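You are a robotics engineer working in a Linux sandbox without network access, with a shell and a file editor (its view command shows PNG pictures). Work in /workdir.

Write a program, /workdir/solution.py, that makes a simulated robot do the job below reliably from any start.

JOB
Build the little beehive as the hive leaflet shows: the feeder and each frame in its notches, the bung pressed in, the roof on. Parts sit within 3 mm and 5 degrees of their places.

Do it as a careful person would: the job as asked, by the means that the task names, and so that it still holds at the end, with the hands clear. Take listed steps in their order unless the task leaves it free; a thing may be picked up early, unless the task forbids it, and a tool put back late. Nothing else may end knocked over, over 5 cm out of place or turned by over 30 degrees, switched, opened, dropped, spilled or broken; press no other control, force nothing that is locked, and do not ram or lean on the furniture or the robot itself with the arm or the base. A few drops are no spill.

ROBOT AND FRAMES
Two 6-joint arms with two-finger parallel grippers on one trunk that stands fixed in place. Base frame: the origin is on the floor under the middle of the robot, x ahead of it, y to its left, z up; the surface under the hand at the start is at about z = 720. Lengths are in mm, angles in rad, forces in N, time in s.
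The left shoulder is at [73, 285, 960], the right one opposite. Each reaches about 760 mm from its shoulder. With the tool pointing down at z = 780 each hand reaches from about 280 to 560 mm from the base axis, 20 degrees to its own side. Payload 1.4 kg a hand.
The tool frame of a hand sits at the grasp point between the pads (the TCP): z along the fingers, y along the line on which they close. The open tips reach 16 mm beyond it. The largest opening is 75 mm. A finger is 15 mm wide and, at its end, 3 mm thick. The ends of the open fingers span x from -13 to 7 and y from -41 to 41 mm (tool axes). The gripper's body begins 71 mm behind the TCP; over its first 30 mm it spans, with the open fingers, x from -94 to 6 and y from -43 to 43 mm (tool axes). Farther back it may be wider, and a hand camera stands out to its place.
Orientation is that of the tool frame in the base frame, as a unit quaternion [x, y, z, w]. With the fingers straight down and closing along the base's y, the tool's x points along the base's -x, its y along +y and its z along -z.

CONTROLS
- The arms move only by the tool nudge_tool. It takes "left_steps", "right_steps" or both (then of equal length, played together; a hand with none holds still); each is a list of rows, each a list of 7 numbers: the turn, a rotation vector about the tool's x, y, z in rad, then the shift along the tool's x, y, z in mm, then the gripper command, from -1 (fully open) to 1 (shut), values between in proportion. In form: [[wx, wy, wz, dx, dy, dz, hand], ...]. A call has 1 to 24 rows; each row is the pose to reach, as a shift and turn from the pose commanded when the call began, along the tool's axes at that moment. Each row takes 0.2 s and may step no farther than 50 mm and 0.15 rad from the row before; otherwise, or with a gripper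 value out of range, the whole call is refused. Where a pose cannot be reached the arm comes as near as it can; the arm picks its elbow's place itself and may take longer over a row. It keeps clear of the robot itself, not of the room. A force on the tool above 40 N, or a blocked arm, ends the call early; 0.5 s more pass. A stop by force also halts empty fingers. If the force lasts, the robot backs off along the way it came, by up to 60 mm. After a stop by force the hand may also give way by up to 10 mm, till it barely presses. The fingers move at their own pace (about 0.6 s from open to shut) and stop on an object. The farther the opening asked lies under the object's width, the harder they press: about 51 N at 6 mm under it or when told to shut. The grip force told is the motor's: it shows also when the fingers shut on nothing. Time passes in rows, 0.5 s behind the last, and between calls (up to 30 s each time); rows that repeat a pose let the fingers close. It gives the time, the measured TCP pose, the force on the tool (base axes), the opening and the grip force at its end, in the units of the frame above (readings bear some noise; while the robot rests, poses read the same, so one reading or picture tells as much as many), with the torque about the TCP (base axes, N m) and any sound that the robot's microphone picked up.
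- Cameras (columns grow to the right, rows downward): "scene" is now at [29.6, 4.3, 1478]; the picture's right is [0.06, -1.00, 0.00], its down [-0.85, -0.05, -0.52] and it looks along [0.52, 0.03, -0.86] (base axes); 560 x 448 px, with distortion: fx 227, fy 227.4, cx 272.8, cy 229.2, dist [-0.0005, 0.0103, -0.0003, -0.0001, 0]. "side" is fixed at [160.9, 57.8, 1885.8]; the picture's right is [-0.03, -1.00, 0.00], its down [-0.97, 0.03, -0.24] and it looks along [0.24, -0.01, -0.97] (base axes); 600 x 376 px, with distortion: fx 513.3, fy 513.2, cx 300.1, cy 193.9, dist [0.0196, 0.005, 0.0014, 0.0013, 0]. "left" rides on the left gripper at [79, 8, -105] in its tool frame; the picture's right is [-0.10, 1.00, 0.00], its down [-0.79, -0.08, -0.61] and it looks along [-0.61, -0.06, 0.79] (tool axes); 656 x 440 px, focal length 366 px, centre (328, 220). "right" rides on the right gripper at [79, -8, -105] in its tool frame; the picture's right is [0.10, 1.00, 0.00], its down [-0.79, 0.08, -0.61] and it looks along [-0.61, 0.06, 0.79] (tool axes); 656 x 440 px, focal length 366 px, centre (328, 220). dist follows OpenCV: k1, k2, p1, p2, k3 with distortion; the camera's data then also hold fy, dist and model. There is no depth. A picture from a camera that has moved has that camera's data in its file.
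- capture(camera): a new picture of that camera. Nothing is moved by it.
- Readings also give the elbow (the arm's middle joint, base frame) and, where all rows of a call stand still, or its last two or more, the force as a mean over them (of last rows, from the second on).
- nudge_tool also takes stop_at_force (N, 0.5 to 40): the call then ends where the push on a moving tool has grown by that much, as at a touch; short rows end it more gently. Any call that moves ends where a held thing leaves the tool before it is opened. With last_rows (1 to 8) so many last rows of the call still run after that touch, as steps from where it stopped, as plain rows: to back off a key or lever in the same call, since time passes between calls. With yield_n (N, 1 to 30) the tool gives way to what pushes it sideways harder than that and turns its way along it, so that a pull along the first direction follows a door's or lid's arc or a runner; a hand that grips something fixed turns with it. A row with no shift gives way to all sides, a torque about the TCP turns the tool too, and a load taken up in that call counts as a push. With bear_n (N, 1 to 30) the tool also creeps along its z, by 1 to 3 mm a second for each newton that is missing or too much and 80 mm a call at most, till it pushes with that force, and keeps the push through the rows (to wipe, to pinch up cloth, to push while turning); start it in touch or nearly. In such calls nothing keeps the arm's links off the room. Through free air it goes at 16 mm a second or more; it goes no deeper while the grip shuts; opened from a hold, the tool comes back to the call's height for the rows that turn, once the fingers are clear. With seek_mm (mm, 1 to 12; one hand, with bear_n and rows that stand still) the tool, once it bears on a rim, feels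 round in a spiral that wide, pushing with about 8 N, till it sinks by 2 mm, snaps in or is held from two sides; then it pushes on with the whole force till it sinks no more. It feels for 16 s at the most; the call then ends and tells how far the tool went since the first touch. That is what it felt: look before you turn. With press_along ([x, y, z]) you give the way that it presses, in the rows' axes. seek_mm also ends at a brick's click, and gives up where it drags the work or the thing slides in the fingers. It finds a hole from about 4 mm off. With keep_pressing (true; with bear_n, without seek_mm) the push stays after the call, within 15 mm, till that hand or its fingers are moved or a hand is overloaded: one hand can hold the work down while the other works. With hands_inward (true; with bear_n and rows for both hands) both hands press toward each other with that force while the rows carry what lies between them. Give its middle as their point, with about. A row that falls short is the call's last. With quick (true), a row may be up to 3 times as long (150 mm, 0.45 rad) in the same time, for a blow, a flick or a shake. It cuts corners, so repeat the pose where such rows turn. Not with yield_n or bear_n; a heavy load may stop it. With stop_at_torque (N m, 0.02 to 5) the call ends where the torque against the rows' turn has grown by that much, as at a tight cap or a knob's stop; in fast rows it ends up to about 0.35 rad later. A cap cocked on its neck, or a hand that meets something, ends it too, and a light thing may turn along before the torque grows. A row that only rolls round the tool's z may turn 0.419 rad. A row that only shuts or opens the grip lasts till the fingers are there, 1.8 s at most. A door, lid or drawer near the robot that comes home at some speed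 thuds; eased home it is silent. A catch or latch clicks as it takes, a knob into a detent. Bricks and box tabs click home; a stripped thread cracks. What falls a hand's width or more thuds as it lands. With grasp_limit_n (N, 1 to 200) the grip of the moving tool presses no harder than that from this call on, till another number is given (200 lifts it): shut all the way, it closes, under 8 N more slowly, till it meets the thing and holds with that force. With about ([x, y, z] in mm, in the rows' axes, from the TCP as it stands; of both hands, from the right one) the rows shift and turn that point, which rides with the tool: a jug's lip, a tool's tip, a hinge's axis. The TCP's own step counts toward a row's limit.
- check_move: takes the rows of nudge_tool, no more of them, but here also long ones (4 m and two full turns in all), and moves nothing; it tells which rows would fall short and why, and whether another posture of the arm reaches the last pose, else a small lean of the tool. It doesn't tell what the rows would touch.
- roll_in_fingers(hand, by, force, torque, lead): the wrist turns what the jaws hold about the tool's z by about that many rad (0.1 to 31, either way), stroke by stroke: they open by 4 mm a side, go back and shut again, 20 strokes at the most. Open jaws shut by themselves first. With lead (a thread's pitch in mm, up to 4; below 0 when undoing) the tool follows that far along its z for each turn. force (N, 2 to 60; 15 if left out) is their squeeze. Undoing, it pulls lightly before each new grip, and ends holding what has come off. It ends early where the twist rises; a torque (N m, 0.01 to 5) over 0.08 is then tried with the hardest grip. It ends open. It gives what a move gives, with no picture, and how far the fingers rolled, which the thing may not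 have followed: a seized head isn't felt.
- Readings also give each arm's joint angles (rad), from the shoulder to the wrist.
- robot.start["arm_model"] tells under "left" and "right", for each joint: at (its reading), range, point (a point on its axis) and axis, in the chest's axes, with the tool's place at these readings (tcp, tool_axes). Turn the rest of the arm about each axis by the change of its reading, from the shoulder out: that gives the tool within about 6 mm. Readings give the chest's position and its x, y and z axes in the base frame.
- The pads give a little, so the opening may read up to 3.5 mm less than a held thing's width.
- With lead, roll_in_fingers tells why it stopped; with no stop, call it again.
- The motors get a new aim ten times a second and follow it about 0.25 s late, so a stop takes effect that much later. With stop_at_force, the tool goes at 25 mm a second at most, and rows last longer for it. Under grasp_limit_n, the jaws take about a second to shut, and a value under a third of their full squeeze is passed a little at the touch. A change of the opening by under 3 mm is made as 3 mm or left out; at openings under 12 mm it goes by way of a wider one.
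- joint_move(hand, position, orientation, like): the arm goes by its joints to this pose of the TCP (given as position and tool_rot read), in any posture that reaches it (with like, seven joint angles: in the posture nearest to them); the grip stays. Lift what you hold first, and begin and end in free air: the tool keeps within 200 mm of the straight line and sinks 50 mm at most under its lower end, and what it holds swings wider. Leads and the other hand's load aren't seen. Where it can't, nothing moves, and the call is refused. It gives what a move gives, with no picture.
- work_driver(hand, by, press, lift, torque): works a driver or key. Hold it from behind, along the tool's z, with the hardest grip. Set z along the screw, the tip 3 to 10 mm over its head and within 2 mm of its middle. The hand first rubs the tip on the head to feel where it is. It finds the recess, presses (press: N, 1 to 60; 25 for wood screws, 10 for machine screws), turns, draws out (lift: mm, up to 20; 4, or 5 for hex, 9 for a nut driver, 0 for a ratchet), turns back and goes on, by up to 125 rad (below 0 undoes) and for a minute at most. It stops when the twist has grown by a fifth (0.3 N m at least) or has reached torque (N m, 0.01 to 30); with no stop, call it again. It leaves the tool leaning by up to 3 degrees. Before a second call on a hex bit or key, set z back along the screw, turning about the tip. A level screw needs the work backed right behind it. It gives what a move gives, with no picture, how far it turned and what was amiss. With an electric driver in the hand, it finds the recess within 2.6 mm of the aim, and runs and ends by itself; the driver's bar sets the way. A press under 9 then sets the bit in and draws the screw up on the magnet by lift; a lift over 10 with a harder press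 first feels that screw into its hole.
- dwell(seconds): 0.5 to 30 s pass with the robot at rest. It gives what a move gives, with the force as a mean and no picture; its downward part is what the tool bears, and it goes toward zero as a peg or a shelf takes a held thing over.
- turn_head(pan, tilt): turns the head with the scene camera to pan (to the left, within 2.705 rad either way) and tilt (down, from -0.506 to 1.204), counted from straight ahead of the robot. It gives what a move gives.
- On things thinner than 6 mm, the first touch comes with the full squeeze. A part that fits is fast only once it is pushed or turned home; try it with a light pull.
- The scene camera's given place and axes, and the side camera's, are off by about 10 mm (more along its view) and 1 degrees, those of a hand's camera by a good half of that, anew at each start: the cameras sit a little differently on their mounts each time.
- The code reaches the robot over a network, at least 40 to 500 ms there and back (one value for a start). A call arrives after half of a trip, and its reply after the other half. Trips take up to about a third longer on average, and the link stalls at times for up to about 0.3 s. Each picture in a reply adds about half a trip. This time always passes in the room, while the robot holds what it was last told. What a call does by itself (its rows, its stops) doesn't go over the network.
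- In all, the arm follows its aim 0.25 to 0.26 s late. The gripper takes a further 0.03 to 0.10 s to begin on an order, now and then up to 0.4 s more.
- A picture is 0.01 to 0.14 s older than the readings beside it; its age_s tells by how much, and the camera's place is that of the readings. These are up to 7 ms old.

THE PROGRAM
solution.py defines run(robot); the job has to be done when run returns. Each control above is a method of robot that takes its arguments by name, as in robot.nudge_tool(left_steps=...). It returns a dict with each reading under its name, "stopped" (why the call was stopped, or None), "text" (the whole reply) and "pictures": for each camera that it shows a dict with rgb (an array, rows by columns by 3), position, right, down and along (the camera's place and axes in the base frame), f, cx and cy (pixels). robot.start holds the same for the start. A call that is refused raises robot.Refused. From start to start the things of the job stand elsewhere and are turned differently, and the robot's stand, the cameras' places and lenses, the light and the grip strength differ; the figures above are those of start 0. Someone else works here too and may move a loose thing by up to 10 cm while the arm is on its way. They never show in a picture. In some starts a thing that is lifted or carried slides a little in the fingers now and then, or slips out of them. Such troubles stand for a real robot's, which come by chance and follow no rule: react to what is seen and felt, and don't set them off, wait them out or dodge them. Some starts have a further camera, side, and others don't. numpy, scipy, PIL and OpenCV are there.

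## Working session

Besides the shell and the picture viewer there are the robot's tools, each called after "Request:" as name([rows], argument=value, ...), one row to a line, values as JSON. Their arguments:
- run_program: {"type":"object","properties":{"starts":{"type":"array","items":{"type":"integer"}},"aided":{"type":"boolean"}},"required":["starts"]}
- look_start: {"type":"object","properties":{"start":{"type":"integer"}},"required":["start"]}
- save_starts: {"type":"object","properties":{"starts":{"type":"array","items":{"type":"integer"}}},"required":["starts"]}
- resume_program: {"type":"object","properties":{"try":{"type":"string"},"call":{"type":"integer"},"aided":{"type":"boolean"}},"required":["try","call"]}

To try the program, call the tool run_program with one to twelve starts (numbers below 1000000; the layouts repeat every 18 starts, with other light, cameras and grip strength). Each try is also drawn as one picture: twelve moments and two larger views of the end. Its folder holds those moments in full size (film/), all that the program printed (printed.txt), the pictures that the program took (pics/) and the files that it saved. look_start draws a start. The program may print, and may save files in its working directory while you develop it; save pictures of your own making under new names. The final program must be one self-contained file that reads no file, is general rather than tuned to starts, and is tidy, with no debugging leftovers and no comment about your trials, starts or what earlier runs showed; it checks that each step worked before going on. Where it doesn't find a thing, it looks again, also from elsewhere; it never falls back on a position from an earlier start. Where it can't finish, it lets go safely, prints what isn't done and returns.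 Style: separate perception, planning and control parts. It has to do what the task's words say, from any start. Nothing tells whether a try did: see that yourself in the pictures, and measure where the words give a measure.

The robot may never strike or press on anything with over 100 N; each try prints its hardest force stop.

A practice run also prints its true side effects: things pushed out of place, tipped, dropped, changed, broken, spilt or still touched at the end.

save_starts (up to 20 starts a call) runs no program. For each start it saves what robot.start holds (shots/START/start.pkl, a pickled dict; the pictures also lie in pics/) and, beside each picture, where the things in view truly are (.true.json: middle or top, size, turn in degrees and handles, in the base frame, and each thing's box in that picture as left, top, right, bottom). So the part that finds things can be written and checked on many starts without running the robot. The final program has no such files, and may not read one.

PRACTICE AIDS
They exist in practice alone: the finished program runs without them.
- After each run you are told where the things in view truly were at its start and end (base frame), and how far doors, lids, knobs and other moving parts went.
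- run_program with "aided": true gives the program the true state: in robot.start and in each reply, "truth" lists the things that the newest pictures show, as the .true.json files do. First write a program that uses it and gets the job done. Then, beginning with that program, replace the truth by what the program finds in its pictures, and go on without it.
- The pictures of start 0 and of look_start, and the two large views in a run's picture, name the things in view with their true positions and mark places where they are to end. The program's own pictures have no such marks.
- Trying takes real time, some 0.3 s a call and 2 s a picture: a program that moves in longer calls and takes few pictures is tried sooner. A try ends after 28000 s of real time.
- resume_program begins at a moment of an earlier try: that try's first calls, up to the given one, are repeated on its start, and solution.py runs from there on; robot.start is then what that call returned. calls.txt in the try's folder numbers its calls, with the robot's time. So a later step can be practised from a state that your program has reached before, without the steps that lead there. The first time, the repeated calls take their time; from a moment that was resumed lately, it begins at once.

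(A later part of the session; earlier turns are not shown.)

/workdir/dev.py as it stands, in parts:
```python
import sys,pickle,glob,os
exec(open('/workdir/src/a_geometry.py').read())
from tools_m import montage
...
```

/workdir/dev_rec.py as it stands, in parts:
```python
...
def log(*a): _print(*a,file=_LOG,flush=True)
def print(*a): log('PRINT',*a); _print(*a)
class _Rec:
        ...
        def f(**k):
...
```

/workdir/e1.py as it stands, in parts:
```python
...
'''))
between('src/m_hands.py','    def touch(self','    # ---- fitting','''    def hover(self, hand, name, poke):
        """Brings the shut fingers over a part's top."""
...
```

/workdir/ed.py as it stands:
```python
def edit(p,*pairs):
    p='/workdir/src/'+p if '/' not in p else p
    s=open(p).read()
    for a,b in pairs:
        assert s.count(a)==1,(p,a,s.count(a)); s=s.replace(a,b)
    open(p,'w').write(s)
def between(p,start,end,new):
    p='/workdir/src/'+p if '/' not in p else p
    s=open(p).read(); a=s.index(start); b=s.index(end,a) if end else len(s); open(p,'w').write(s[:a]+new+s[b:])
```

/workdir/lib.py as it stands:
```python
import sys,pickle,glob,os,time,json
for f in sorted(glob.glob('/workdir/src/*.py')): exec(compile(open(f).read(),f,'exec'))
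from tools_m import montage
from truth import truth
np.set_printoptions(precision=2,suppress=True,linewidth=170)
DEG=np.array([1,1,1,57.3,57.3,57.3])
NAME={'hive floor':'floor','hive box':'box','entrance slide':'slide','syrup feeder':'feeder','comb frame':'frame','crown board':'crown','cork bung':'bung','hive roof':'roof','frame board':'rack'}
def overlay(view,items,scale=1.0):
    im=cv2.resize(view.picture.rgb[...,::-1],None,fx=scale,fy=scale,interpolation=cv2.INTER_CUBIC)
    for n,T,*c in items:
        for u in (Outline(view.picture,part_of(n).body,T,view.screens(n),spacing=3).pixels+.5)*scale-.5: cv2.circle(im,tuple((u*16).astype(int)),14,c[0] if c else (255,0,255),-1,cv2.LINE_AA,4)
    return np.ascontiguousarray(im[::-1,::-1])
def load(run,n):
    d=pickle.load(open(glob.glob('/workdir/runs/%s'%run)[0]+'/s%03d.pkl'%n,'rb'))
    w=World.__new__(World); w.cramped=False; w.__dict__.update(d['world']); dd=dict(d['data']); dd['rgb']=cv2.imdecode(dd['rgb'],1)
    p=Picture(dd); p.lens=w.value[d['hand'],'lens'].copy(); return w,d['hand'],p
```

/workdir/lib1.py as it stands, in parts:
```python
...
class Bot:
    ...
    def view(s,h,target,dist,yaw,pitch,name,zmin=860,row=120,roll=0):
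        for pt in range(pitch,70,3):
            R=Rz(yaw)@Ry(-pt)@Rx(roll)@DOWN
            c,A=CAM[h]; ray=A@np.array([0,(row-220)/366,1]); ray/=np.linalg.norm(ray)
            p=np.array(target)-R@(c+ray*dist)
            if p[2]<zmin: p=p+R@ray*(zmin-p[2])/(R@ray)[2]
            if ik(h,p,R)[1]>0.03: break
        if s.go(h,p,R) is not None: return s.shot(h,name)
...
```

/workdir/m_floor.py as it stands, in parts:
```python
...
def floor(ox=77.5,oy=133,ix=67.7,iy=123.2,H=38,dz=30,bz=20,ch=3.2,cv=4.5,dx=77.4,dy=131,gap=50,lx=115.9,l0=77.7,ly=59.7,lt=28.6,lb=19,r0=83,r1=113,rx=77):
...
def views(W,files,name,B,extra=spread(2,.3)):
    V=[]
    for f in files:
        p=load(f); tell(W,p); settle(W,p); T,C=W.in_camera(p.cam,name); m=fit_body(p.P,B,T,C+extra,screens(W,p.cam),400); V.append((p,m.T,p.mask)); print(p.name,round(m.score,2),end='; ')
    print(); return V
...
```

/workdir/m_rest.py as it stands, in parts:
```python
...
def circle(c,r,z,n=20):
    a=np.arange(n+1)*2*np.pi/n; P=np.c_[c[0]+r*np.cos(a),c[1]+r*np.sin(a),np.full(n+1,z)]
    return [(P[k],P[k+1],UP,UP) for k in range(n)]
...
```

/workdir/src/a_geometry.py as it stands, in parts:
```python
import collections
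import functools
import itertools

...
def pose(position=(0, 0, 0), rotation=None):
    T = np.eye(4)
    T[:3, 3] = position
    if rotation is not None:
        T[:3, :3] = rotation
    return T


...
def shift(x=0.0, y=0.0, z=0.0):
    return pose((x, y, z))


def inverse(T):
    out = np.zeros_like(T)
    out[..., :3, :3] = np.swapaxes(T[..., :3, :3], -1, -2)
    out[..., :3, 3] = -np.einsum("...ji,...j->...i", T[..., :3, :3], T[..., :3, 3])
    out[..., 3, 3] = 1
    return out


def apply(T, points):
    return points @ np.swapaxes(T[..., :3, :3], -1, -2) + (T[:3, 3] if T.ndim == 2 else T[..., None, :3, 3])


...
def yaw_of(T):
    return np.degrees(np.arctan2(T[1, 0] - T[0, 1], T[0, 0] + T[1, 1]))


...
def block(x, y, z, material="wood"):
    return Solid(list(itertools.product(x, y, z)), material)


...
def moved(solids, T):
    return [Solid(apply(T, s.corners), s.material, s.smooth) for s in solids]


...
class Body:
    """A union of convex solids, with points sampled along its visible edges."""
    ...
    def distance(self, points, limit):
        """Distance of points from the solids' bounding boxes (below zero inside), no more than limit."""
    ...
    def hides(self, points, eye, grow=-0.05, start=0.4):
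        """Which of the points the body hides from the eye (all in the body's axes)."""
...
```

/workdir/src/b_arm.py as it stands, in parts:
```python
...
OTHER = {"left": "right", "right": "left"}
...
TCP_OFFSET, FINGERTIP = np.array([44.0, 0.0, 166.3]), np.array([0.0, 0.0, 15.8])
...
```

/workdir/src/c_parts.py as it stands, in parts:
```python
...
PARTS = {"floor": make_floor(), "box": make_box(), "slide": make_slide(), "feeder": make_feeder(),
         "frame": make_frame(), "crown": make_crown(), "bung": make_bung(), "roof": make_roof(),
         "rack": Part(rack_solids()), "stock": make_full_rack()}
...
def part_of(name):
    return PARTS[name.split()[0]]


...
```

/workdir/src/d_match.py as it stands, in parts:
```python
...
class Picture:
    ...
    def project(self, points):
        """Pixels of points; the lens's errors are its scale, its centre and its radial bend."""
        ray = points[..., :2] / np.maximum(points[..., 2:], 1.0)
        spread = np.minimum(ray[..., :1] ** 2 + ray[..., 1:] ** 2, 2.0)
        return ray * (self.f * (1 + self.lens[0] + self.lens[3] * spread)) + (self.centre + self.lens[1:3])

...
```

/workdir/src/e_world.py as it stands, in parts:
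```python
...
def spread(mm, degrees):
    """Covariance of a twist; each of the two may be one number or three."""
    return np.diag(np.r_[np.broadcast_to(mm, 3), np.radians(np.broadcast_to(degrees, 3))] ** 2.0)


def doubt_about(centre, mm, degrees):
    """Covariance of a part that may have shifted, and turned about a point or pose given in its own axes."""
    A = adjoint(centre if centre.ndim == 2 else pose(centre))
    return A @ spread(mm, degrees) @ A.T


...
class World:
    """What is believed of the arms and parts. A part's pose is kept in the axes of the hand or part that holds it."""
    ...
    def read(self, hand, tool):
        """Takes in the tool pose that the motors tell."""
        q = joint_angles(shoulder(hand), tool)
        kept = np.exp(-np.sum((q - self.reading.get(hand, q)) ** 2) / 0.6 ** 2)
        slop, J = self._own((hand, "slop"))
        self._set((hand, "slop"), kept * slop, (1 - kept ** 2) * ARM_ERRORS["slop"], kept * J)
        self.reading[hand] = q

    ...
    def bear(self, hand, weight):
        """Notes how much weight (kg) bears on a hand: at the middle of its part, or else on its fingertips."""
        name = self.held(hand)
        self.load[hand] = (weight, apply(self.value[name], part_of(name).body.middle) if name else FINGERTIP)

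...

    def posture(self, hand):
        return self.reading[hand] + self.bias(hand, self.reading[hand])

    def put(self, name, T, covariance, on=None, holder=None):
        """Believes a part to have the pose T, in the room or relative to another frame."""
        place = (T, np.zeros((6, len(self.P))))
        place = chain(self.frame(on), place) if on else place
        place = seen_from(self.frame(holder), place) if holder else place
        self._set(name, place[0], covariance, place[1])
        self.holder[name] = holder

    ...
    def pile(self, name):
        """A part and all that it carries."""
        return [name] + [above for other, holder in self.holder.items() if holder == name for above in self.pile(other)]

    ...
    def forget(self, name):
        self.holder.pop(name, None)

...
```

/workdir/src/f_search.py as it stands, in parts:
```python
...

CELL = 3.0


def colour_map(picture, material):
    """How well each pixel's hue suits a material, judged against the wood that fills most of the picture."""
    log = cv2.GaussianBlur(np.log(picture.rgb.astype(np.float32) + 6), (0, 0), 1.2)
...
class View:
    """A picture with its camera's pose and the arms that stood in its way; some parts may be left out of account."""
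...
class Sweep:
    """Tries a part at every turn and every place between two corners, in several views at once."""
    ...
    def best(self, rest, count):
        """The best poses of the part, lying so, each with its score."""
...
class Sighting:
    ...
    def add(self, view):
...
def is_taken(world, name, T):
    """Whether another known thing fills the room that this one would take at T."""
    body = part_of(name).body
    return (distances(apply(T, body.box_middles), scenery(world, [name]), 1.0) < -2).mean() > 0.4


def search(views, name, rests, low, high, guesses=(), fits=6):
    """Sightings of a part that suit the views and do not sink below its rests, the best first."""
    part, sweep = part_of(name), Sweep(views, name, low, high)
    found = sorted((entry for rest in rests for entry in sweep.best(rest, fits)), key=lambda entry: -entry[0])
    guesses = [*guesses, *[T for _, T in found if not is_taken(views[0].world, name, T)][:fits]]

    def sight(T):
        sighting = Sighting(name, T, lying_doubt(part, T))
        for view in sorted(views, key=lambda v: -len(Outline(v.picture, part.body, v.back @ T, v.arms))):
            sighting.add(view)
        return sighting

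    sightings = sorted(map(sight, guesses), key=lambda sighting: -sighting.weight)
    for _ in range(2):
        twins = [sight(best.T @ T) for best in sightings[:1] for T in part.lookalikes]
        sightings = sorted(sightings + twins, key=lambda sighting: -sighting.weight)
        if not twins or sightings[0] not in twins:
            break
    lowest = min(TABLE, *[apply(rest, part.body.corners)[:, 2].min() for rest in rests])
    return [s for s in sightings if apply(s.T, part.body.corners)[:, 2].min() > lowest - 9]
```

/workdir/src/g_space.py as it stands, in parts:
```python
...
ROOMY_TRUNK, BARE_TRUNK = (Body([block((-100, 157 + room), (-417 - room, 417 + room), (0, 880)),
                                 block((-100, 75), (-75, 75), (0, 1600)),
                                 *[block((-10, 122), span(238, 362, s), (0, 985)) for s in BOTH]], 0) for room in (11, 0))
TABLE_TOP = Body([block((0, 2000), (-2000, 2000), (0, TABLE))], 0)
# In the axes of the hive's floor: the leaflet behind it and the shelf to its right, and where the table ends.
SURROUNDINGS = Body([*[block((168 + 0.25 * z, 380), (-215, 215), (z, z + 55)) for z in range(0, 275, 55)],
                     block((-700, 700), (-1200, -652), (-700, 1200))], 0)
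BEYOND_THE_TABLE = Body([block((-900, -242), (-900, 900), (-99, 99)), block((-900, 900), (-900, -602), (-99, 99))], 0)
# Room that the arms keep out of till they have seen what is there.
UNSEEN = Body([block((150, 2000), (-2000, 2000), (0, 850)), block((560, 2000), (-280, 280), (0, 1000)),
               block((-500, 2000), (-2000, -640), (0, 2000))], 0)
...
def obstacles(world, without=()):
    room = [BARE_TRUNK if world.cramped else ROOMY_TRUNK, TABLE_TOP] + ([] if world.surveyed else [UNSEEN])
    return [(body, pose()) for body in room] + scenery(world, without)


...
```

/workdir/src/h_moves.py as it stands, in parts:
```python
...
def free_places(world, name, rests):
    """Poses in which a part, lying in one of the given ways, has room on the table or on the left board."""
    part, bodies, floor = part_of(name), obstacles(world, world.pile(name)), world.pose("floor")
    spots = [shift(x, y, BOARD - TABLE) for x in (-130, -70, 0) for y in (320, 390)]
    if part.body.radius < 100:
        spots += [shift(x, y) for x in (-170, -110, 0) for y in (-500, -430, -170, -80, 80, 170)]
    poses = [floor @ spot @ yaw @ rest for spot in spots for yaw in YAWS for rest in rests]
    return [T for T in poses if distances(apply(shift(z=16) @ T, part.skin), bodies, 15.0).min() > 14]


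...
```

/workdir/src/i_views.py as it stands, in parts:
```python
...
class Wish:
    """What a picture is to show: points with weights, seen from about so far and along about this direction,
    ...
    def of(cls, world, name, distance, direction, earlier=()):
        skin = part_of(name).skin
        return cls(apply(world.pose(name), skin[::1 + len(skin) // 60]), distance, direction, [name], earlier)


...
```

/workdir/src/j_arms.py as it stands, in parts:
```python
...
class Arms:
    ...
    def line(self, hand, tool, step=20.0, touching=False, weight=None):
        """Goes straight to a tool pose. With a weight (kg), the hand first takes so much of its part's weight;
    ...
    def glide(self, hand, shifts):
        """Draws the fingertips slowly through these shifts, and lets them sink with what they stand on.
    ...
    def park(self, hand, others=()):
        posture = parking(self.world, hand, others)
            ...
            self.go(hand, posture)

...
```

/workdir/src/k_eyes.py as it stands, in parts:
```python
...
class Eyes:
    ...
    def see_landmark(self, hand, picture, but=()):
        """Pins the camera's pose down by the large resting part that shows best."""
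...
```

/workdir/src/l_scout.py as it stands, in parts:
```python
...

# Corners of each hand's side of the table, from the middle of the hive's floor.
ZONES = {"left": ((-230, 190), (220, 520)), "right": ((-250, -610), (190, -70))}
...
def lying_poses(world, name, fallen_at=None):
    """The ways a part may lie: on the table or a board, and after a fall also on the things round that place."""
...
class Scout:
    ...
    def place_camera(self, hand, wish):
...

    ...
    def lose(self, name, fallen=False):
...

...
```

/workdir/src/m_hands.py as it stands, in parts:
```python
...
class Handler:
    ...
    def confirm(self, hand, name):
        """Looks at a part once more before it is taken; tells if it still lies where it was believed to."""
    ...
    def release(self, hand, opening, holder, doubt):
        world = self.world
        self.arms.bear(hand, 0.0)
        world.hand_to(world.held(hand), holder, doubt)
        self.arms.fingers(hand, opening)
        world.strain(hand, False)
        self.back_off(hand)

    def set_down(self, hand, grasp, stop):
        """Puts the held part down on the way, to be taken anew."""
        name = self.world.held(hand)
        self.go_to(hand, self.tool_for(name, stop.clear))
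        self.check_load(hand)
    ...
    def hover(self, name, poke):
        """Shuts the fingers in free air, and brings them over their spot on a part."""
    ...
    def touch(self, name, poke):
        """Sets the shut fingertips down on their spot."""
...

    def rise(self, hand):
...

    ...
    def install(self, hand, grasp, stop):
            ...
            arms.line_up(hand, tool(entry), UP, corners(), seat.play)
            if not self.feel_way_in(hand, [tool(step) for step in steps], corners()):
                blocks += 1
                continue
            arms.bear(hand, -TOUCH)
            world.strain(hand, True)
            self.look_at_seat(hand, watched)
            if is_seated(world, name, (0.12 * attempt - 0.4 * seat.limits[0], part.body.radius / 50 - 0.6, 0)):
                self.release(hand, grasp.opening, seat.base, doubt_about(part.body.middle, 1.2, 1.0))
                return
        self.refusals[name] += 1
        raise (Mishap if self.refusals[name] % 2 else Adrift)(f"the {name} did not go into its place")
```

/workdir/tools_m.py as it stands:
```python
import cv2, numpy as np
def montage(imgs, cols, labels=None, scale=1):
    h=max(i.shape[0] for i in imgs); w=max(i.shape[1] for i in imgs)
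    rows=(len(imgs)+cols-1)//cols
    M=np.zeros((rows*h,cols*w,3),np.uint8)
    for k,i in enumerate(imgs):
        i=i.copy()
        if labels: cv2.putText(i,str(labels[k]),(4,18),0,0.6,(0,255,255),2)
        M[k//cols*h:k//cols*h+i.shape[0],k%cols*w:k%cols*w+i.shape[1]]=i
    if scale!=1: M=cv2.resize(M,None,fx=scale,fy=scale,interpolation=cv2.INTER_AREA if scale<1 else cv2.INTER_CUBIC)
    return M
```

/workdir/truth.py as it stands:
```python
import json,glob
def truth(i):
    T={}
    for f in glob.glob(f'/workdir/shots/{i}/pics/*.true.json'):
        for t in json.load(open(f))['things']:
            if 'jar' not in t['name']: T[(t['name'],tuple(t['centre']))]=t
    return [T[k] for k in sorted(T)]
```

```bash
cd /workdir; python - <<'EOF'
from ed import *
edit('f_search.py',
('''def search(views, name, rests, low, high, guesses=(), fits=6):
    """Sightings of a part that suit the views and do not sink below its rests, the best first."""
    part, sweep = part_of(name), Sweep(views, name, low, high)
    found = sorted((entry for rest in rests for entry in sweep.best(rest, fits)), key=lambda entry: -entry[0])
    guesses = [*guesses, *[T for _, T in found if not is_taken(views[0].world, name, T)][:fits]]
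''','''def is_drawing(views, name, T):
    """Whether a part at T would be seen on or through the leaflet, whose drawings look like the parts."""
    if "floor" not in views[0].world.holder:
        return False
    back = inverse(views[0].world.pose("floor"))
    middle = apply(back @ T, part_of(name).body.middle)
    return any(SURROUNDINGS.hides(middle[None], apply(back, view.eye), grow=12.0)[0] for view in views)


def search(views, name, rests, low, high, guesses=(), fits=6):
    """Sightings of a part that suit the views and do not sink below its rests, the best first."""
    part, sweep = part_of(name), Sweep(views, name, low, high)
    found = sorted((entry for rest in rests for entry in sweep.best(rest, 2 * fits)), key=lambda entry: -entry[0])
    possible = (T for _, T in found if not is_taken(views[0].world, name, T) and not is_drawing(views, name, T))
    guesses = [*guesses, *itertools.islice(possible, fits)]
'''),
('''    return [s for s in sightings if apply(s.T, part.body.corners)[:, 2].min() > lowest - 9]''',
 '''    return [s for s in sightings
            if apply(s.T, part.body.corners)[:, 2].min() > lowest - 9 and not is_drawing(views, name, s.T)]'''))
edit('m_hands.py',
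('''        world = self.world
        self.hover(name, poke)
        if self.confirm(poke.hand, name):
            self.touch(name, poke)
            self.arms.bear(poke.hand, -poke.weight)
            self.arms.glide(poke.hand, poke.shifts)
            world.put(name, pose(poke.shifts[-1]) @ world.pose(name), spread(10, 10))
            self.scout.last_rest[name] = world.pose(name)
            self.rise(poke.hand)
            self.scout.lose(name)
''','''        world, hand = self.world, poke.hand
        self.arms.park(OTHER[hand])
        self.scout.place_camera(hand, Wish.of(world, name, 150 + part_of(name).body.radius, (1, 0, -1)))
        if not self.confirm(hand, name):
            return
        self.hover(name, poke)
        if not self.confirm(hand, name):
            return
        self.touch(name, poke)
        self.arms.bear(hand, -poke.weight)
        start = world.pose(hand)
        with contextlib.suppress(Mishap):
            self.arms.glide(hand, poke.shifts)
        drawn = apply(world.pose(hand), FINGERTIP) - apply(start, FINGERTIP)
        world.put(name, shift(*drawn[:2]) @ world.pose(name), spread(10, 10))
        self.scout.last_rest[name] = world.pose(name)
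        self.scout.lose(name)
        self.rise(hand)
'''),
('''                self.release(hand, grasp.opening, seat.base, doubt_about(part.body.middle, 1.2, 1.0))
                return
''','''                self.release(hand, grasp.opening, seat.base, doubt_about(part.body.middle, 1.2, 1.0))
                return
            blocks += not seat.loose
'''))
edit('a_geometry.py',('import collections\n','import collections\nimport contextlib\n'))
EOF
cat > t10.py <<'EOF'
from lib import *
run='034_start112'
w,h,p=load(run,13); V=[]
for n in (8,9,10,11,12):
    v,h,p=load(run,n); E=Eyes(None,v)
    if n>8: E.see_landmark(h,p)
    x=View(v,h,p); x.world=w; V.append(x)
w.forget('slide'); f=w.pose('floor'); zone=[f[:2,3]+c for c in ZONES['right']]
for name in ('slide','bung'):
  t=time.time(); R=search(V[1:],name,lying_poses(w,name),*zone); print(time.time()-t,*['%.2f:%.0f %s'%(x.rating,x.weight,apply(x.T,part_of(name).body.middle).round()) for x in R],sep='\n')
for P in ((735,-91,735),(740,-94,747),(782,-192,726),(776,-191,729),(710,-124,745),(354,-75,722)):
    print(P,[bool(is_drawing([View(*load(run,n))],'bung',pose(P))) for n in (9,11,13,25,26,27)])
EOF
export OMP_NUM_THREADS=1 OPENBLAS_NUM_THREADS=1; python t10.py; grep "search slide" runs/034_start112/log.txt | cut -c1-130
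```

```text
13.089807987213135
0.68:73 [ 722. -120.  731.]
0.63:57 [ 719. -123.  732.]
0.63:51 [ 727. -120.  737.]
0.81:39 [354. -75. 723.]
0.78:36 [353. -75. 727.]
0.58:33 [ 727. -160.  738.]
0.71:33 [356. -79. 735.]
0.72:30 [355. -79. 731.]
1.6731023788452148
0.69:34 [ 593. -428.  740.]
0.69:33 [ 599. -428.  735.]
0.51:6 [532. -99. 728.]
0.50:6 [ 602. -104.  744.]
0.49:4 [ 525. -100.  739.]
0.46:1 [612. -99. 733.]
(735, -91, 735) [True, True, True, True, True, True]
(740, -94, 747) [True, True, True, True, True, True]
(782, -192, 726) [True, True, True, True, True, True]
(776, -191, 729) [True, True, True, True, True, True]
(710, -124, 745) [False, False, False, False, False, False]
(354, -75, 722) [False, False, False, False, False, False]
  search slide 0.65:61(735,-91,735|1/52) 0.81:48(354,-75,722|-45/70) 0.59:40(731,-117,737|-2/68)
  search slide 0.68:115(740,-94,747|179/72) 0.63:83(736,-92,732|0/57) 0.58:57(710,-124,745|-78/88)
  search slide 0.63:43(782,-192,726|175/66) 0.54:30(771,-190,750|175/124) 0.54:29(775,-190,744|175/121)
  search slide 0.69:92(776,-191,729|175/71) 0.58:72(769,-190,749|178/118) 0.54:47(768,-190,747|-5/69)
  search slide 0.45:1(762,-211,741|-85/89) 0.42:-7(762,-211,722|94/89) 0.41:-11(762,-212,741|94/90)
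  search slide 0.55:30(768,-187,740|-91/101) 0.53:21(770,-184,735|99/82) 0.52:20(769,-186,739|98/82)
  search slide 0.60:62(726,-66,729|-1/55) 0.58:55(756,-192,734|97/90) 0.54:51(764,-187,743|-75/97)
  search slide 0.63:85(738,-68,747|0/133) 0.57:68(720,-63,733|-1/55) 0.56:64(725,-64,729|-1/55)
  search slide
  search slide 0.63:23(751,-190,739|92/89) 0.58:15(751,-189,738|-98/89) 0.56:13(740,-195,745|-176/95)
  search slide 0.70:82(751,-193,743|96/85) 0.69:71(751,-194,746|-115/95) 0.68:64(752,-190,738|-103/92)
  search slide 0.67:107(751,-192,744|99/86) 0.69:106(757,-191,736|-108/94) 0.68:106(751,-194,747|-116/94)
  search slide 0.64:120(759,-189,732|95/88) 0.65:115(758,-190,733|-102/92) 0.63:105(759,-191,733|-102/90)
  search slide 0.60:31(767,-194,734|87/92) 0.55:31(763,-194,752|-88/91) 0.59:28(764,-193,730|-101/92)
  search slide 0.67:88(765,-192,729|98/90) 0.60:78(773,-192,734|-84/91) 0.66:77(766,-192,728|-102/91)
  search slide 0.67:117(768,-191,727|100/90) 0.68:115(766,-192,729|-105/90) 0.67:111(767,-192,728|-106/91)
  search slide 0.64:132(769,-191,727|102/90) 0.65:132(770,-191,727|-106/90) 0.65:129(767,-192,726|-101/90)
  search slide 0.63:157(768,-189,727|100/90) 0.64:149(771,-192,727|-108/90) 0.64:148(768,-191,726|-102/91)
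  search slide
  search slide 0.49:3(649,-53,731|-72/98) 0.49:3(649,-53,731|105/83) 0.42:-1(638,-57,725|81/71)
  search slide 0.88:84(355,-81,725|-44/72) 0.67:58(359,-84,742|135/72) 0.62:46(359,-83,739|129/81)
```

```bash
cd /workdir; cat >> t10.py <<'EOF'
print(w.pose('floor')[:3,3],yaw_of(w.pose('floor')))
R=search(V[1:],'slide',lying_poses(w,'slide'),*zone)
I=[]
for v in V[1::2]+[View(*load(run,n)) for n in (13,26)]:
    im=overlay(v,[('slide',v.back@R[0].T)],1.3)
    for x in (150,168,200):
        pts=apply(v.back@f,np.array([(x,y,0.) for y in range(-260,260,5)])); 
        for u in (v.picture.size-v.picture.project(pts[pts[:,2]>20]))*1.3: cv2.circle(im,tuple(u.astype(int)),1,(0,255,0),-1)
    for y in (-215,-260):
        pts=apply(v.back@f,np.array([(x,y,0.) for x in range(150,300,5)])); 
        for u in (v.picture.size-v.picture.project(pts[pts[:,2]>20]))*1.3: cv2.circle(im,tuple(u.astype(int)),1,(255,255,0),-1)
    I.append(im)
cv2.imwrite('v/out.png',montage(I,2,['']*4,1.0))
EOF
export OMP_NUM_THREADS=1 OPENBLAS_NUM_THREADS=1; python t10.py | tail -1
```

```text
[577.81  35.3  720.03] -2.0919077125713943
```

View /workdir/v/out.png

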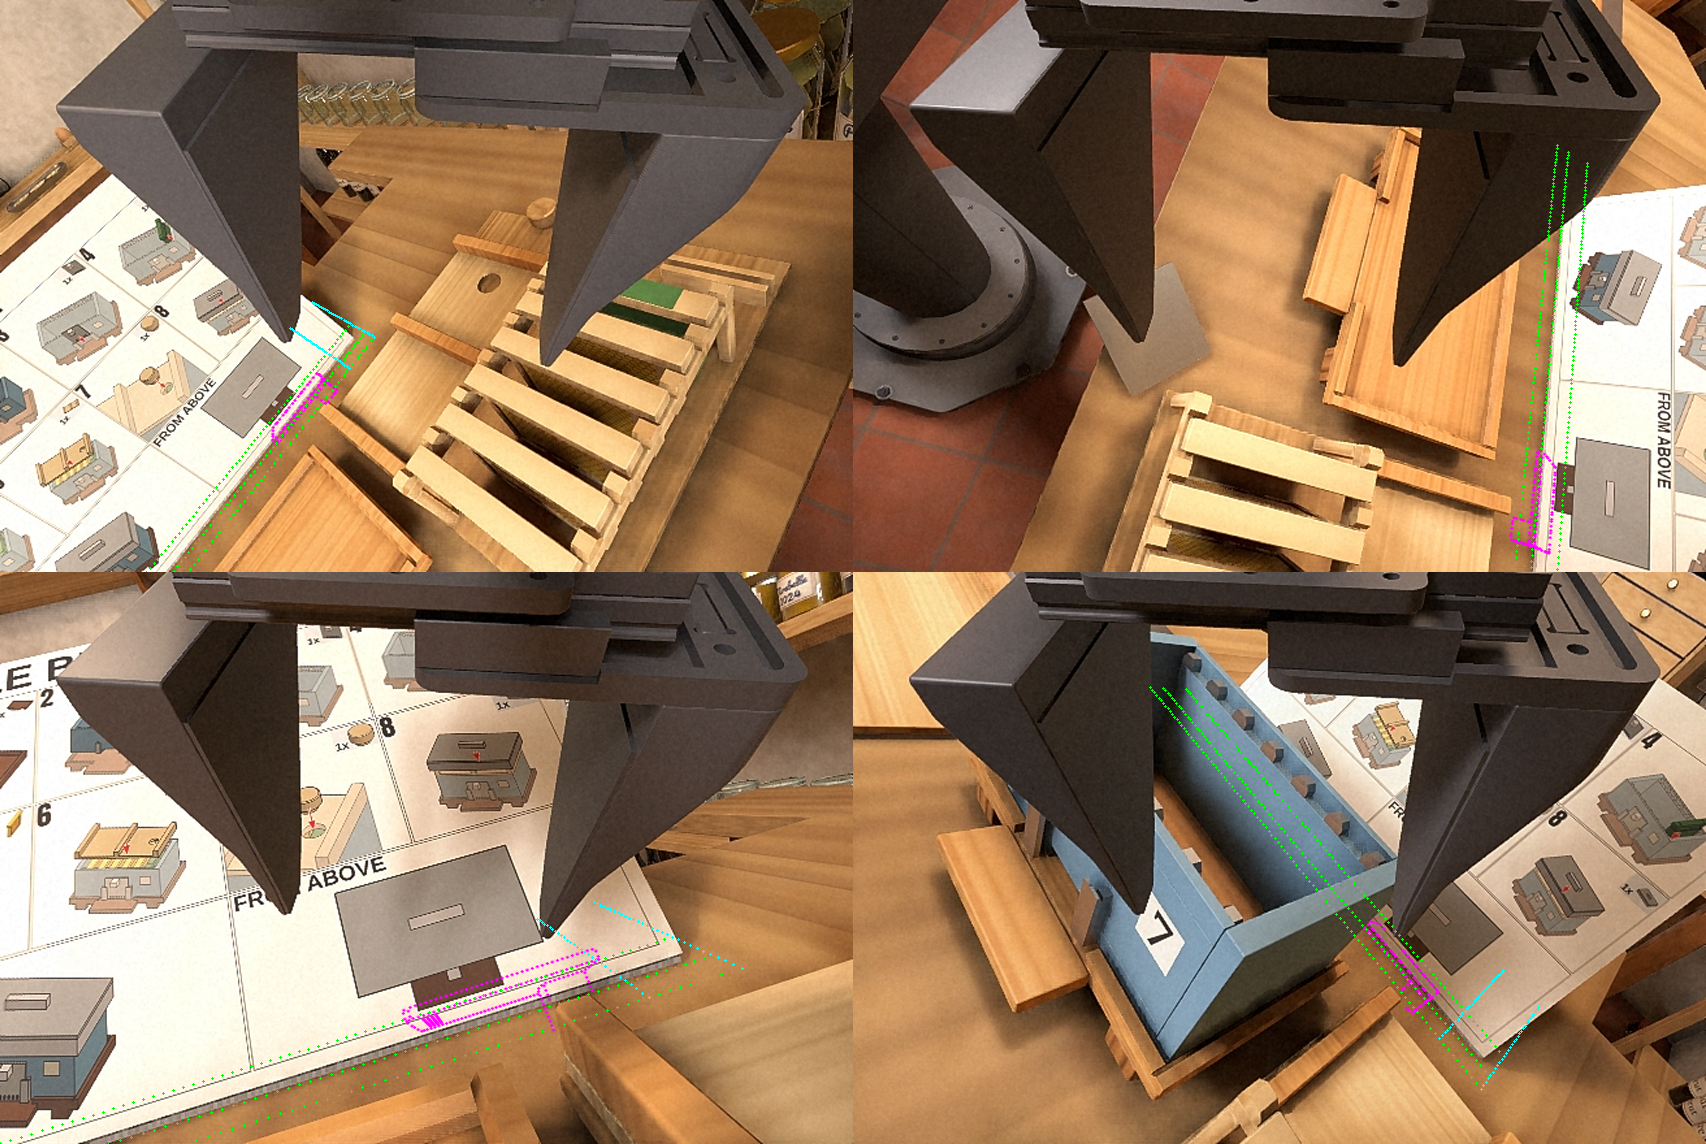

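```bash
cd /workdir; ls shots | tr '\n' ' '; python - <<'EOF'
import json,glob,pickle,numpy as np
T=pickle.load(open('v/truth18.pkl','rb'))
for i in range(18):
    seen={}
    for f in glob.glob('shots/%d/**/*.true.json'%i,recursive=True):
        d=json.load(open(f)); d=d if isinstance(d,list) else d.get('things',d)
        for t in d: seen[t['name']]=t
    if i==0: print(list(seen))
    for n,t in seen.items():
        if 'leaf' in n:
            c=np.array(t.get('middle',t.get('centre',t.get('top'))),float); print(i,(c-T[i]['floor'][:3,3]).round(),{k:v for k,v in t.items() if k in('size','turn','turn_deg')})
EOF
```

```text
0 1 10 11 12 13 14 15 16 17 18 19 2 20 21 22 23 24 25 26 27 28 29 3 30 31 32 33 34 35 4 5 6 7 8 9 ['hive box', 'entrance slide', 'comb frame', 'syrup feeder', 'crown board', 'hive roof', 'cork bung', 'hive floor', 'frame board', 'bottled plums jar']
3 [274. -17. 133.] {'size': [420.0, 193.0, 265.0]}
9 [276.   0. 133.] {'size': [420.0, 193.0, 265.0]}
12 [268. -12. 133.] {'size': [420.0, 193.0, 265.0]}
13 [270.  -8. 133.] {'size': [420.0, 193.0, 265.0]}
```

```bash
cd /workdir; cat > t11.py <<'EOF'
import pickle,numpy as np,cv2,json
from tools_m import montage
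T=pickle.load(open('v/truth18.pkl','rb')); I=[];L=[]
for i in range(18):
    s=pickle.load(open('shots/%d/start.pkl'%i,'rb')); p=s['pictures']['scene']; R=np.array([p['right'],p['down'],p['along']]); f=T[i]['floor'][:3,3]
    xs=np.arange(300,-120,-2.); ys=np.arange(330,-330,-2.); G=np.dstack([*np.meshgrid(xs,ys,indexing='ij'),np.zeros((len(xs),len(ys)))])+f
    c=(G-p['position'])@R.T; u=(c[...,:2]/c[...,2:]*p['f']+[p['cx'],p['cy']]-.5).astype(np.float32)
    im=cv2.remap(p['rgb'][...,::-1].copy(),u,None,cv2.INTER_CUBIC)
    for y in (-260,-215,215,260): cv2.line(im,(int((330-y)/2),40),(int((330-y)/2),80),(255,255,0),1)
    for y in (-133,133): cv2.line(im,(int((330-y)/2),110),(int((330-y)/2),190),(255,0,255),1)
    I.append(im); L.append(str(i))
cv2.imwrite('v/out.png',montage(I,5,L,1.0))
EOF
python t11.py
```

```text
(no output)
```

View /workdir/v/out.png

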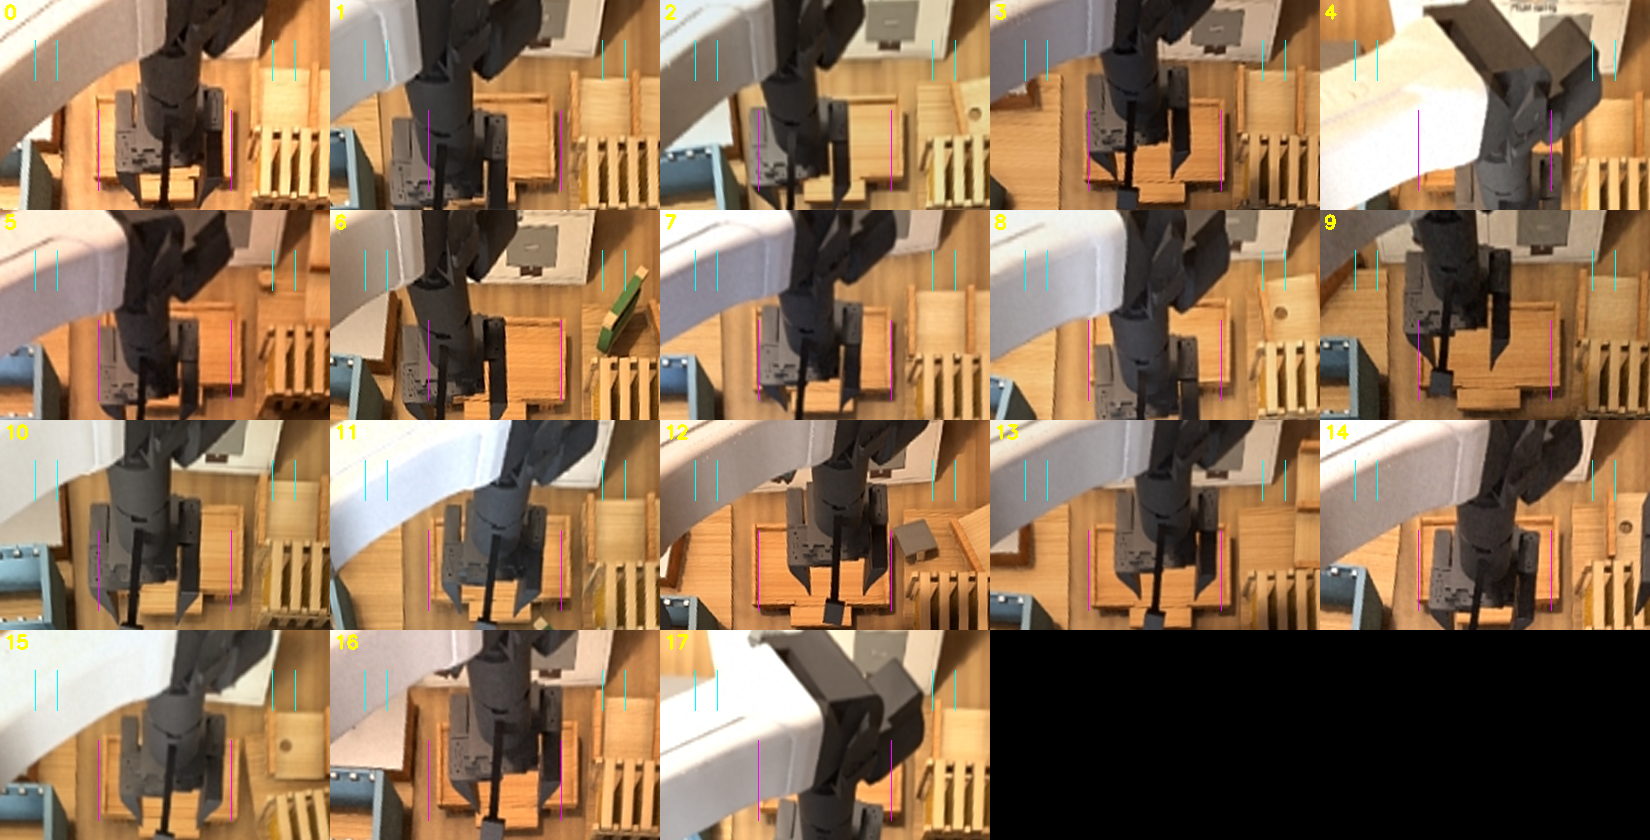

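```bash
cd /workdir; cat > t12.py <<'EOF'
import re,glob,pickle,numpy as np
from lib import *
T=pickle.load(open('v/truth18.pkl','rb')); good={}; bad={}
for f in sorted(glob.glob('runs/0[23]*/log.txt')):
    if int(f.split('/')[1][:3])<24: continue
    i=int(f.split('start')[1].split('/')[0])%18; moved=set()
    for l in open(f):
        m=re.match(r'PLAN (\w+) \[',l) 
        if m: moved.add(m[1])
        if 'glide' in l: moved|={'slide','roof'}
        m=re.match(r'  search (\w+) (.*)',l)
        if not m or m[1] in moved or m[1] in('floor','stock','frame'): continue
        S=[(float(a),float(b),np.array([c,d,e],float)) for a,b,c,d,e in re.findall(r'([\d.]+):(-?\d+)\((-?\d+),(-?\d+),(-?\d+)',m[2])]
        c=apply(T[i][m[1]],PARTS[m[1]].body.middle); ok=[np.linalg.norm(s[2]-c)<55 for s in S]
        for k,(s,o) in enumerate(zip(S,ok)):
            if o and not any(ok[:k]): good.setdefault(m[1],[]).append(s[:2])
            if not o: bad.setdefault(m[1],[]).append(s[:2]+(f.split('/')[1][4:],tuple(int(x) for x in (s[2]-T[i]['floor'][:3,3])[:2])))
for n in good:
    print(n,'TRUE lowest',sorted(good[n])[:8],len(good[n])); print('    FALSE',sorted([b for b in bad.get(n,[]) if b[2]!='start112'],reverse=True)[:7])
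EOF
python t12.py | cut -c1-420
```

```text
crown TRUE lowest [(0.66, 67.0), (0.68, 72.0), (0.68, 75.0), (0.72, 81.0), (0.72, 82.0), (0.74, 162.0), (0.74, 196.0), (0.77, 200.0)] 52
    FALSE [(0.77, 124.0, 'start53', (70, -200)), (0.75, 299.0, 'start53', (69, -198)), (0.75, 299.0, 'start53', (69, -199)), (0.75, 297.0, 'start66', (32, -283)), (0.73, 263.0, 'start23', (32, -332)), (0.72, 271.0, 'start60', (40, -332)), (0.72, 254.0, 'start121', (-20, -323))]
feeder TRUE lowest [(0.74, 60.0), (0.75, 201.0), (0.78, 98.0), (0.79, 138.0), (0.8, 151.0), (0.81, 117.0), (0.81, 120.0), (0.81, 200.0)] 30
    FALSE [(0.49, 16.0, 'start20', (185, -159)), (0.48, 16.0, 'start66', (188, -163)), (0.48, 12.0, 'start20', (185, -176)), (0.47, 5.0, 'start94', (183, -207)), (0.46, 4.0, 'start100', (-100, -341)), (0.44, -2.0, 'start34', (-23, -581)), (0.44, -3.0, 'start34', (-12, -593))]
slide TRUE lowest [(0.72, 59.0), (0.76, 77.0), (0.76, 79.0), (0.8, 77.0), (0.8, 83.0), (0.81, 48.0), (0.81, 114.0), (0.81, 120.0)] 42
    FALSE [(0.78, 63.0, 'start58', (196, -232)), (0.74, 78.0, 'start62', (159, -129)), (0.69, 67.0, 'start40', (168, -170)), (0.67, 55.0, 'start37', (172, -117)), (0.66, 59.0, 'start107', (165, -129)), (0.63, 57.0, 'start53', (169, -120)), (0.63, 54.0, 'start107', (166, -149))]
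bung TRUE lowest [(0.62, 18.0), (0.62, 28.0), (0.63, 28.0), (0.66, 31.0), (0.66, 42.0), (0.67, 39.0), (0.68, 57.0), (0.69, 64.0)] 32
    FALSE [(0.62, 20.0, 'start21', (-82, -605)), (0.6, 19.0, 'start96', (-48, -620)), (0.59, 31.0, 'start66', (-180, -345)), (0.59, 17.0, 'start37', (-207, -613)), (0.57, 24.0, 'start51', (-174, -275)), (0.57, 20.0, 'start58', (164, -162)), (0.57, 8.0, 'start49', (-200, -616))]
box TRUE lowest [(0.82, 604.0), (0.83, 422.0), (0.84, 998.0), (0.85, 562.0), (0.85, 622.0), (0.85, 659.0), (0.86, 483.0), (0.86, 636.0)] 39
    FALSE []
roof TRUE lowest [(0.46, 3.0), (0.58, 18.0), (0.64, 109.0), (0.64, 159.0), (0.71, 116.0), (0.71, 123.0), (0.76, 66.0), (0.76, 218.0)] 48
    FALSE [(0.68, 175.0, 'start94', (131, 326)), (0.67, 160.0, 'start94', (130, 324)), (0.65, 138.0, 'start94', (131, 320)), (0.64, 46.0, 'start58', (154, 334)), (0.63, 135.0, 'start94', (131, 320)), (0.63, 126.0, 'start94', (133, 317)), (0.62, 118.0, 'start94', (127, 319))]
```

```bash
cd /workdir; grep -n "surveyed" src/*.py *.py | grep -v "^solution" | cut -c1-140; grep -n 'pose("floor")' src/*.py | cut -c1-170
```

```text
src/e_world.py:46:        self.surveyed, self.cramped = False, False
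src/g_space.py:32:    room = [BARE_TRUNK if world.cramped else ROOMY_TRUNK, TABLE_TOP] + ([] if world.surveyed else [UNSEEN])
src/l_scout.py:196:        world.surveyed = True
dev_press.py:4:    b.scout.anchor('right'); w.surveyed=True
dev_seed.py:17:    w.surveyed=True
reach.py:4:    P=TRUE[i]; w=World(); w.surveyed=True
src/f_search.py:229:    back = inverse(views[0].world.pose("floor"))
src/g_space.py:28:    return bodies + ([(SURROUNDINGS, world.pose("floor"))] if "floor" in world.holder else [])
src/h_moves.py:46:    part, bodies, floor = part_of(name), obstacles(world, world.pile(name)), world.pose("floor")
src/h_moves.py:303:    bodies = [(ROOMY_TRUNK, pose()), (BEYOND_THE_TABLE, world.pose("floor"))] + scenery(world, world.pile(name))
src/l_scout.py:59:        return [self.world.pose("floor")[:2, 3] + corner for corner in ZONES[hand]]
src/l_scout.py:65:            middle = world.pose("floor")[:2, 3] - (20, 0) if known else np.array(guess)
src/l_scout.py:122:            self.world.put(name, inverse(self.world.pose("floor")) @ best.T, doubt, on="floor")
src/l_scout.py:167:        middle = world.pose("floor")[:2, 3] + (-100, -300)
src/l_scout.py:189:        self.view_of("left", Wish(apply(world.pose("floor"), PARTS["floor"].body.corners), 300, (0.7, -0.3, -0.7)))
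```

```bash
cd /workdir; python - <<'EOF'
from ed import *
edit('e_world.py',
('''        self.surveyed, self.cramped = False, False
''','''        self.surveyed_site, self.cramped = None, False
'''),
('''    def posture(self, hand):
''','''    def site(self):
        """The axes in which the table is laid out: those of the hive's floor as the survey finds it."""
        return self.pose("floor") if self.surveyed_site is None else self.surveyed_site

    def posture(self, hand):
'''))
edit('g_space.py',
('''    room = [BARE_TRUNK if world.cramped else ROOMY_TRUNK, TABLE_TOP] + ([] if world.surveyed else [UNSEEN])
''','''    room = [BARE_TRUNK if world.cramped else ROOMY_TRUNK, TABLE_TOP] + [UNSEEN] * (world.surveyed_site is None)
'''),
('[(SURROUNDINGS, world.pose("floor"))]','[(SURROUNDINGS, world.site())]'),
("# In the axes of the hive's floor: the leaflet behind it and the shelf to its right, and where the table ends.",
 "# In the site's axes: the leaflet behind the hive and the shelf to its right, and where the table ends."))
edit('h_moves.py',
('''    part, bodies, floor = part_of(name), obstacles(world, world.pile(name)), world.pose("floor")
''','''    part, bodies = part_of(name), obstacles(world, world.pile(name))
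'''),
('poses = [floor @ spot @ yaw @ rest','poses = [world.site() @ spot @ yaw @ rest'),
('(BEYOND_THE_TABLE, world.pose("floor"))','(BEYOND_THE_TABLE, world.site())'))
edit('l_scout.py',
('[self.world.pose("floor")[:2, 3] + corner','[self.world.site()[:2, 3] + corner'),
('world.surveyed = True','world.surveyed_site = world.site()'),
("# Corners of each hand's side of the table, from the middle of the hive's floor.","# Corners of each hand's side of the table, from the middle of the site."))
between('f_search.py','def is_drawing','def search','''def is_mirage(views, name, T):
    """Whether a part at T would lie beyond the table, or be seen on the leaflet, whose drawings look like the parts."""
    world, body = views[0].world, part_of(name).body
    if "floor" not in world.holder:
        return False
    back = inverse(world.site())
    core = apply(back @ T, body.middle + (body.corners - body.middle) * min(1, 50 / body.radius))
    return (BEYOND_THE_TABLE.distance(core, 1.0) < 0).mean() > 0.7 or any(
        SURROUNDINGS.hides(core, apply(back, view.eye)).mean() > 0.2 for view in views)


''')
s=open('src/f_search.py').read().replace('is_drawing','is_mirage'); open('src/f_search.py','w').write(s)
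edit('/workdir/dev_seed.py',('w.surveyed=True','w.surveyed_site=w.site()'))
edit('/workdir/lib.py',("w.__dict__.update(d['world']);","w.__dict__.update(d['world']); w.__dict__.setdefault('surveyed_site',w.pose('floor') if d['world'].get('surveyed') else None);"))
EOF
cat reach.py | head -12; sed -i 's/w=World(); w.surveyed=True/w=World(); w.surveyed_site=P["floor"]/' reach.py; sed -i 's/is_drawing/is_mirage/; s/,.bung.,pose(P))/,"slide",pose(P))/' t10.py; export OMP_NUM_THREADS=1 OPENBLAS_NUM_THREADS=1; python t10.py | head -24
cat > t13.py <<'EOF'
from lib import *
T=pickle.load(open('v/truth18.pkl','rb')); r=np.random.default_rng(0)
class V: pass
for i,P in enumerate(T):
    w=World(); w.put('floor',P['floor'],spread(1,1)); out={}
    for n in ('crown','roof','bung','slide','feeder','box','stock'):
        Q=P['rack' if n=='stock' else n]; c=apply(Q,PARTS[n].body.middle); k=0
        for _ in range(60):
            v=V(); v.world=w; v.eye=np.array([r.uniform(150,min(P['floor'][0,3]+120,620)),np.clip(c[1]+r.uniform(-300,300),P['floor'][1,3]-600,700),r.uniform(850,1150)])
            k+=is_mirage([v],n,shift(*r.normal(size=2)*6)@Q)
        if k: out[n]=int(k)
    if out: print(i,out)
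EOF
python t13.py
```

```text
from lib import *
TRUE=pickle.load(open('/workdir/v/truth18.pkl','rb'))
def world_for(i,name):
    P=TRUE[i]; w=World(); w.surveyed=True
    for h in SIDE: w.read(h,shift(270,300*SIDE[h],1100)@DOWN); w.width[h]=75.
    w.put('floor',P['floor'],spread(1,1)); w.put('rack',P['rack'],spread(1,1)); done=True
    for n,s in SEATS.items():
        if n==name: done=False
        T=w.pose(s.base)@s.place if done else P[n].copy()
        if not done and n not in FRAMES and T[2,3]<800: T[2,3]+=max(0,720-apply(T,part_of(n).body.corners)[:,2].min())
        w.put(n,T,spread(1,1))
    return w
11.57658839225769
0.81:39 [354. -75. 723.]
0.78:36 [353. -75. 727.]
0.58:33 [ 727. -160.  738.]
0.71:33 [356. -79. 735.]
0.69:32 [358. -79. 740.]
0.72:30 [355. -79. 731.]
0.65:27 [357. -78. 739.]
0.47:3 [ 760. -185.  743.]
1.7072322368621826
0.69:34 [ 593. -428.  740.]
0.69:33 [ 599. -428.  735.]
0.51:6 [532. -99. 728.]
0.50:6 [ 602. -104.  744.]
0.49:4 [ 525. -100.  739.]
0.46:1 [612. -99. 733.]
(735, -91, 735) [False, False, False, False, False, False]
(740, -94, 747) [True, False, False, False, False, False]
(782, -192, 726) [True, True, True, True, True, True]
(776, -191, 729) [True, True, True, True, True, True]
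(710, -124, 745) [False, False, False, False, False, False]
(354, -75, 722) [False, False, False, False, False, False]
[577.81  35.3  720.03] -2.0919077125713943
```

```bash
cd /workdir; python - <<'EOF'
from ed import *
edit('f_search.py',('SURROUNDINGS.hides(core','LEAFLET_ZONE.hides(core'),
('''CELL = 3.0
''','''CELL = 3.0
# In the site's axes: where the leaflet may stand, and where the table has ended.
LEAFLET_ZONE = Body([block((160, 380), (-265, 265), (-20, 265))], 0)
BEYOND_THE_TABLE = Body([block((-900, -242), (-900, 900), (-99, 99)), block((-900, 900), (-900, -602), (-99, 99))], 0)
'''))
edit('g_space.py',('''BEYOND_THE_TABLE = Body([block((-900, -242), (-900, 900), (-99, 99)), block((-900, 900), (-900, -602), (-99, 99))], 0)
''',''),(", and where the table ends.","."))
EOF
export OMP_NUM_THREADS=1 OPENBLAS_NUM_THREADS=1; python t10.py | head -16; python t13.py; python mock.py 4,17,9,12 2>&1 | cut -c1-400
```

```text
11.633147954940796
0.81:39 [354. -75. 723.]
0.78:36 [353. -75. 727.]
0.71:33 [356. -79. 735.]
0.69:32 [358. -79. 740.]
0.72:30 [355. -79. 731.]
0.65:27 [357. -78. 739.]
0.57:13 [ 427. -168.  724.]
1.6499404907226562
0.69:34 [ 593. -428.  740.]
0.69:33 [ 599. -428.  735.]
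0.51:6 [532. -99. 728.]
0.50:6 [ 602. -104.  744.]
0.49:4 [ 525. -100.  739.]
0.46:1 [612. -99. 733.]
(735, -91, 735) [True, True, True, True, True, True]
== 4 sim 490 cpu 98 calls 428 bad {'slide': 3, 'feeder': 4} hits {'box>floor': -4.8, 'slide>floor': -4.7, 'feeder>box': -5.6, 'frame 1>box': -5.1, 'frame 2>box': -5.4, 'frame 3>box': -4.8, 'frame 4>box': -4.4, 'frame 5>box': -5.1, 'crown>box': -6.0, 'crown>feeder': -5.0, 'crown>frame 1': -4.2, 'crown>frame 2': -5.1, 'crown>frame 3': -5.1, 'crown>frame 4': -5.1, 'crown>frame 5': -5.1, 'l>roof': -7.
    {'slide': 'l~(w66 t52 m59) r(w18 t74 m49)', 'crown': 'r(w13 t39 m20) r(w13 t49 m31)'} 
    ['drag roof [-120.2   -0.1    0. ]', 'The hive is built.']
== 17 sim 551 cpu 97 calls 463 bad {'frame 1': 3} hits {'box>floor': -8.6, 'slide>floor': -3.5, 'feeder>box': -4.6, 'frame 1>box': -5.4, 'frame 2>box': -4.8, 'frame 3>box': -4.5, 'frame 4>box': -5.4, 'frame 5>box': -5.6, 'crown>feeder': -5.1, 'crown>frame 1': -4.2, 'crown>frame 4': -4.7, 'crown>frame 5': -5.1, 'crown>box': -3.2, 'bung>feeder': -4.1, 'l>roof': -6.8} 
    {'slide': 'r~(w66 t82 m49) l(w18 t74 m60)', 'frame 1': 'r(w18 t10 m47) l(w18 t39 m22)', 'frame 2': 'r(w18 t10 m55) l(w18 t49 m31)', 'crown': 'r(w13 t39 m23) r(w13 t49 m30)', 'roof': 'l~(w15 t87 m37) r(w46 t89 m19)'} 
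    ['drag roof [-144.2    0.4    0. ]', 'The hive is built.']
== 9 sim 449 cpu 80 calls 385 bad {'feeder': 4, 'frame 4': 3, 'frame 5': 4} hits {'box>floor': -4.6, 'slide>floor': -4.7, 'frame 1>box': -4.7, 'frame 2>box': -6.4, 'frame 3>box': -5.6, 'frame 4>box': -5.4, 'frame 5>box': -4.3, 'crown>feeder': -4.0, 'crown>frame 1': -3.3, 'crown>frame 5': -3.3, 'bung>feeder': -3.5} 
    {'slide': 'r~(w66 t90 m43) l(w18 t45 m35)'} 
    ['The hive is built.']
== 12 sim 487 cpu 93 calls 407 bad {'feeder': 3} hits {'box>floor': -4.7, 'r>slide': -2.0, 'slide>floor': -3.5, 'frame 1>box': -3.5, 'frame 2>box': -3.5, 'frame 3>box': -4.7, 'frame 4>box': -3.9, 'frame 5>box': -3.5, 'crown>frame 1': -4.5, 'crown>frame 4': -3.2} 
    {'slide': 'r~(w66 t90 m39) l(w18 t25 m41)', 'frame 2': 'r(w18 t0 m80) l(w18 t10 m33)'} 
    ['drag slide [  0. -12.   0.]', 'The hive is built.']
```

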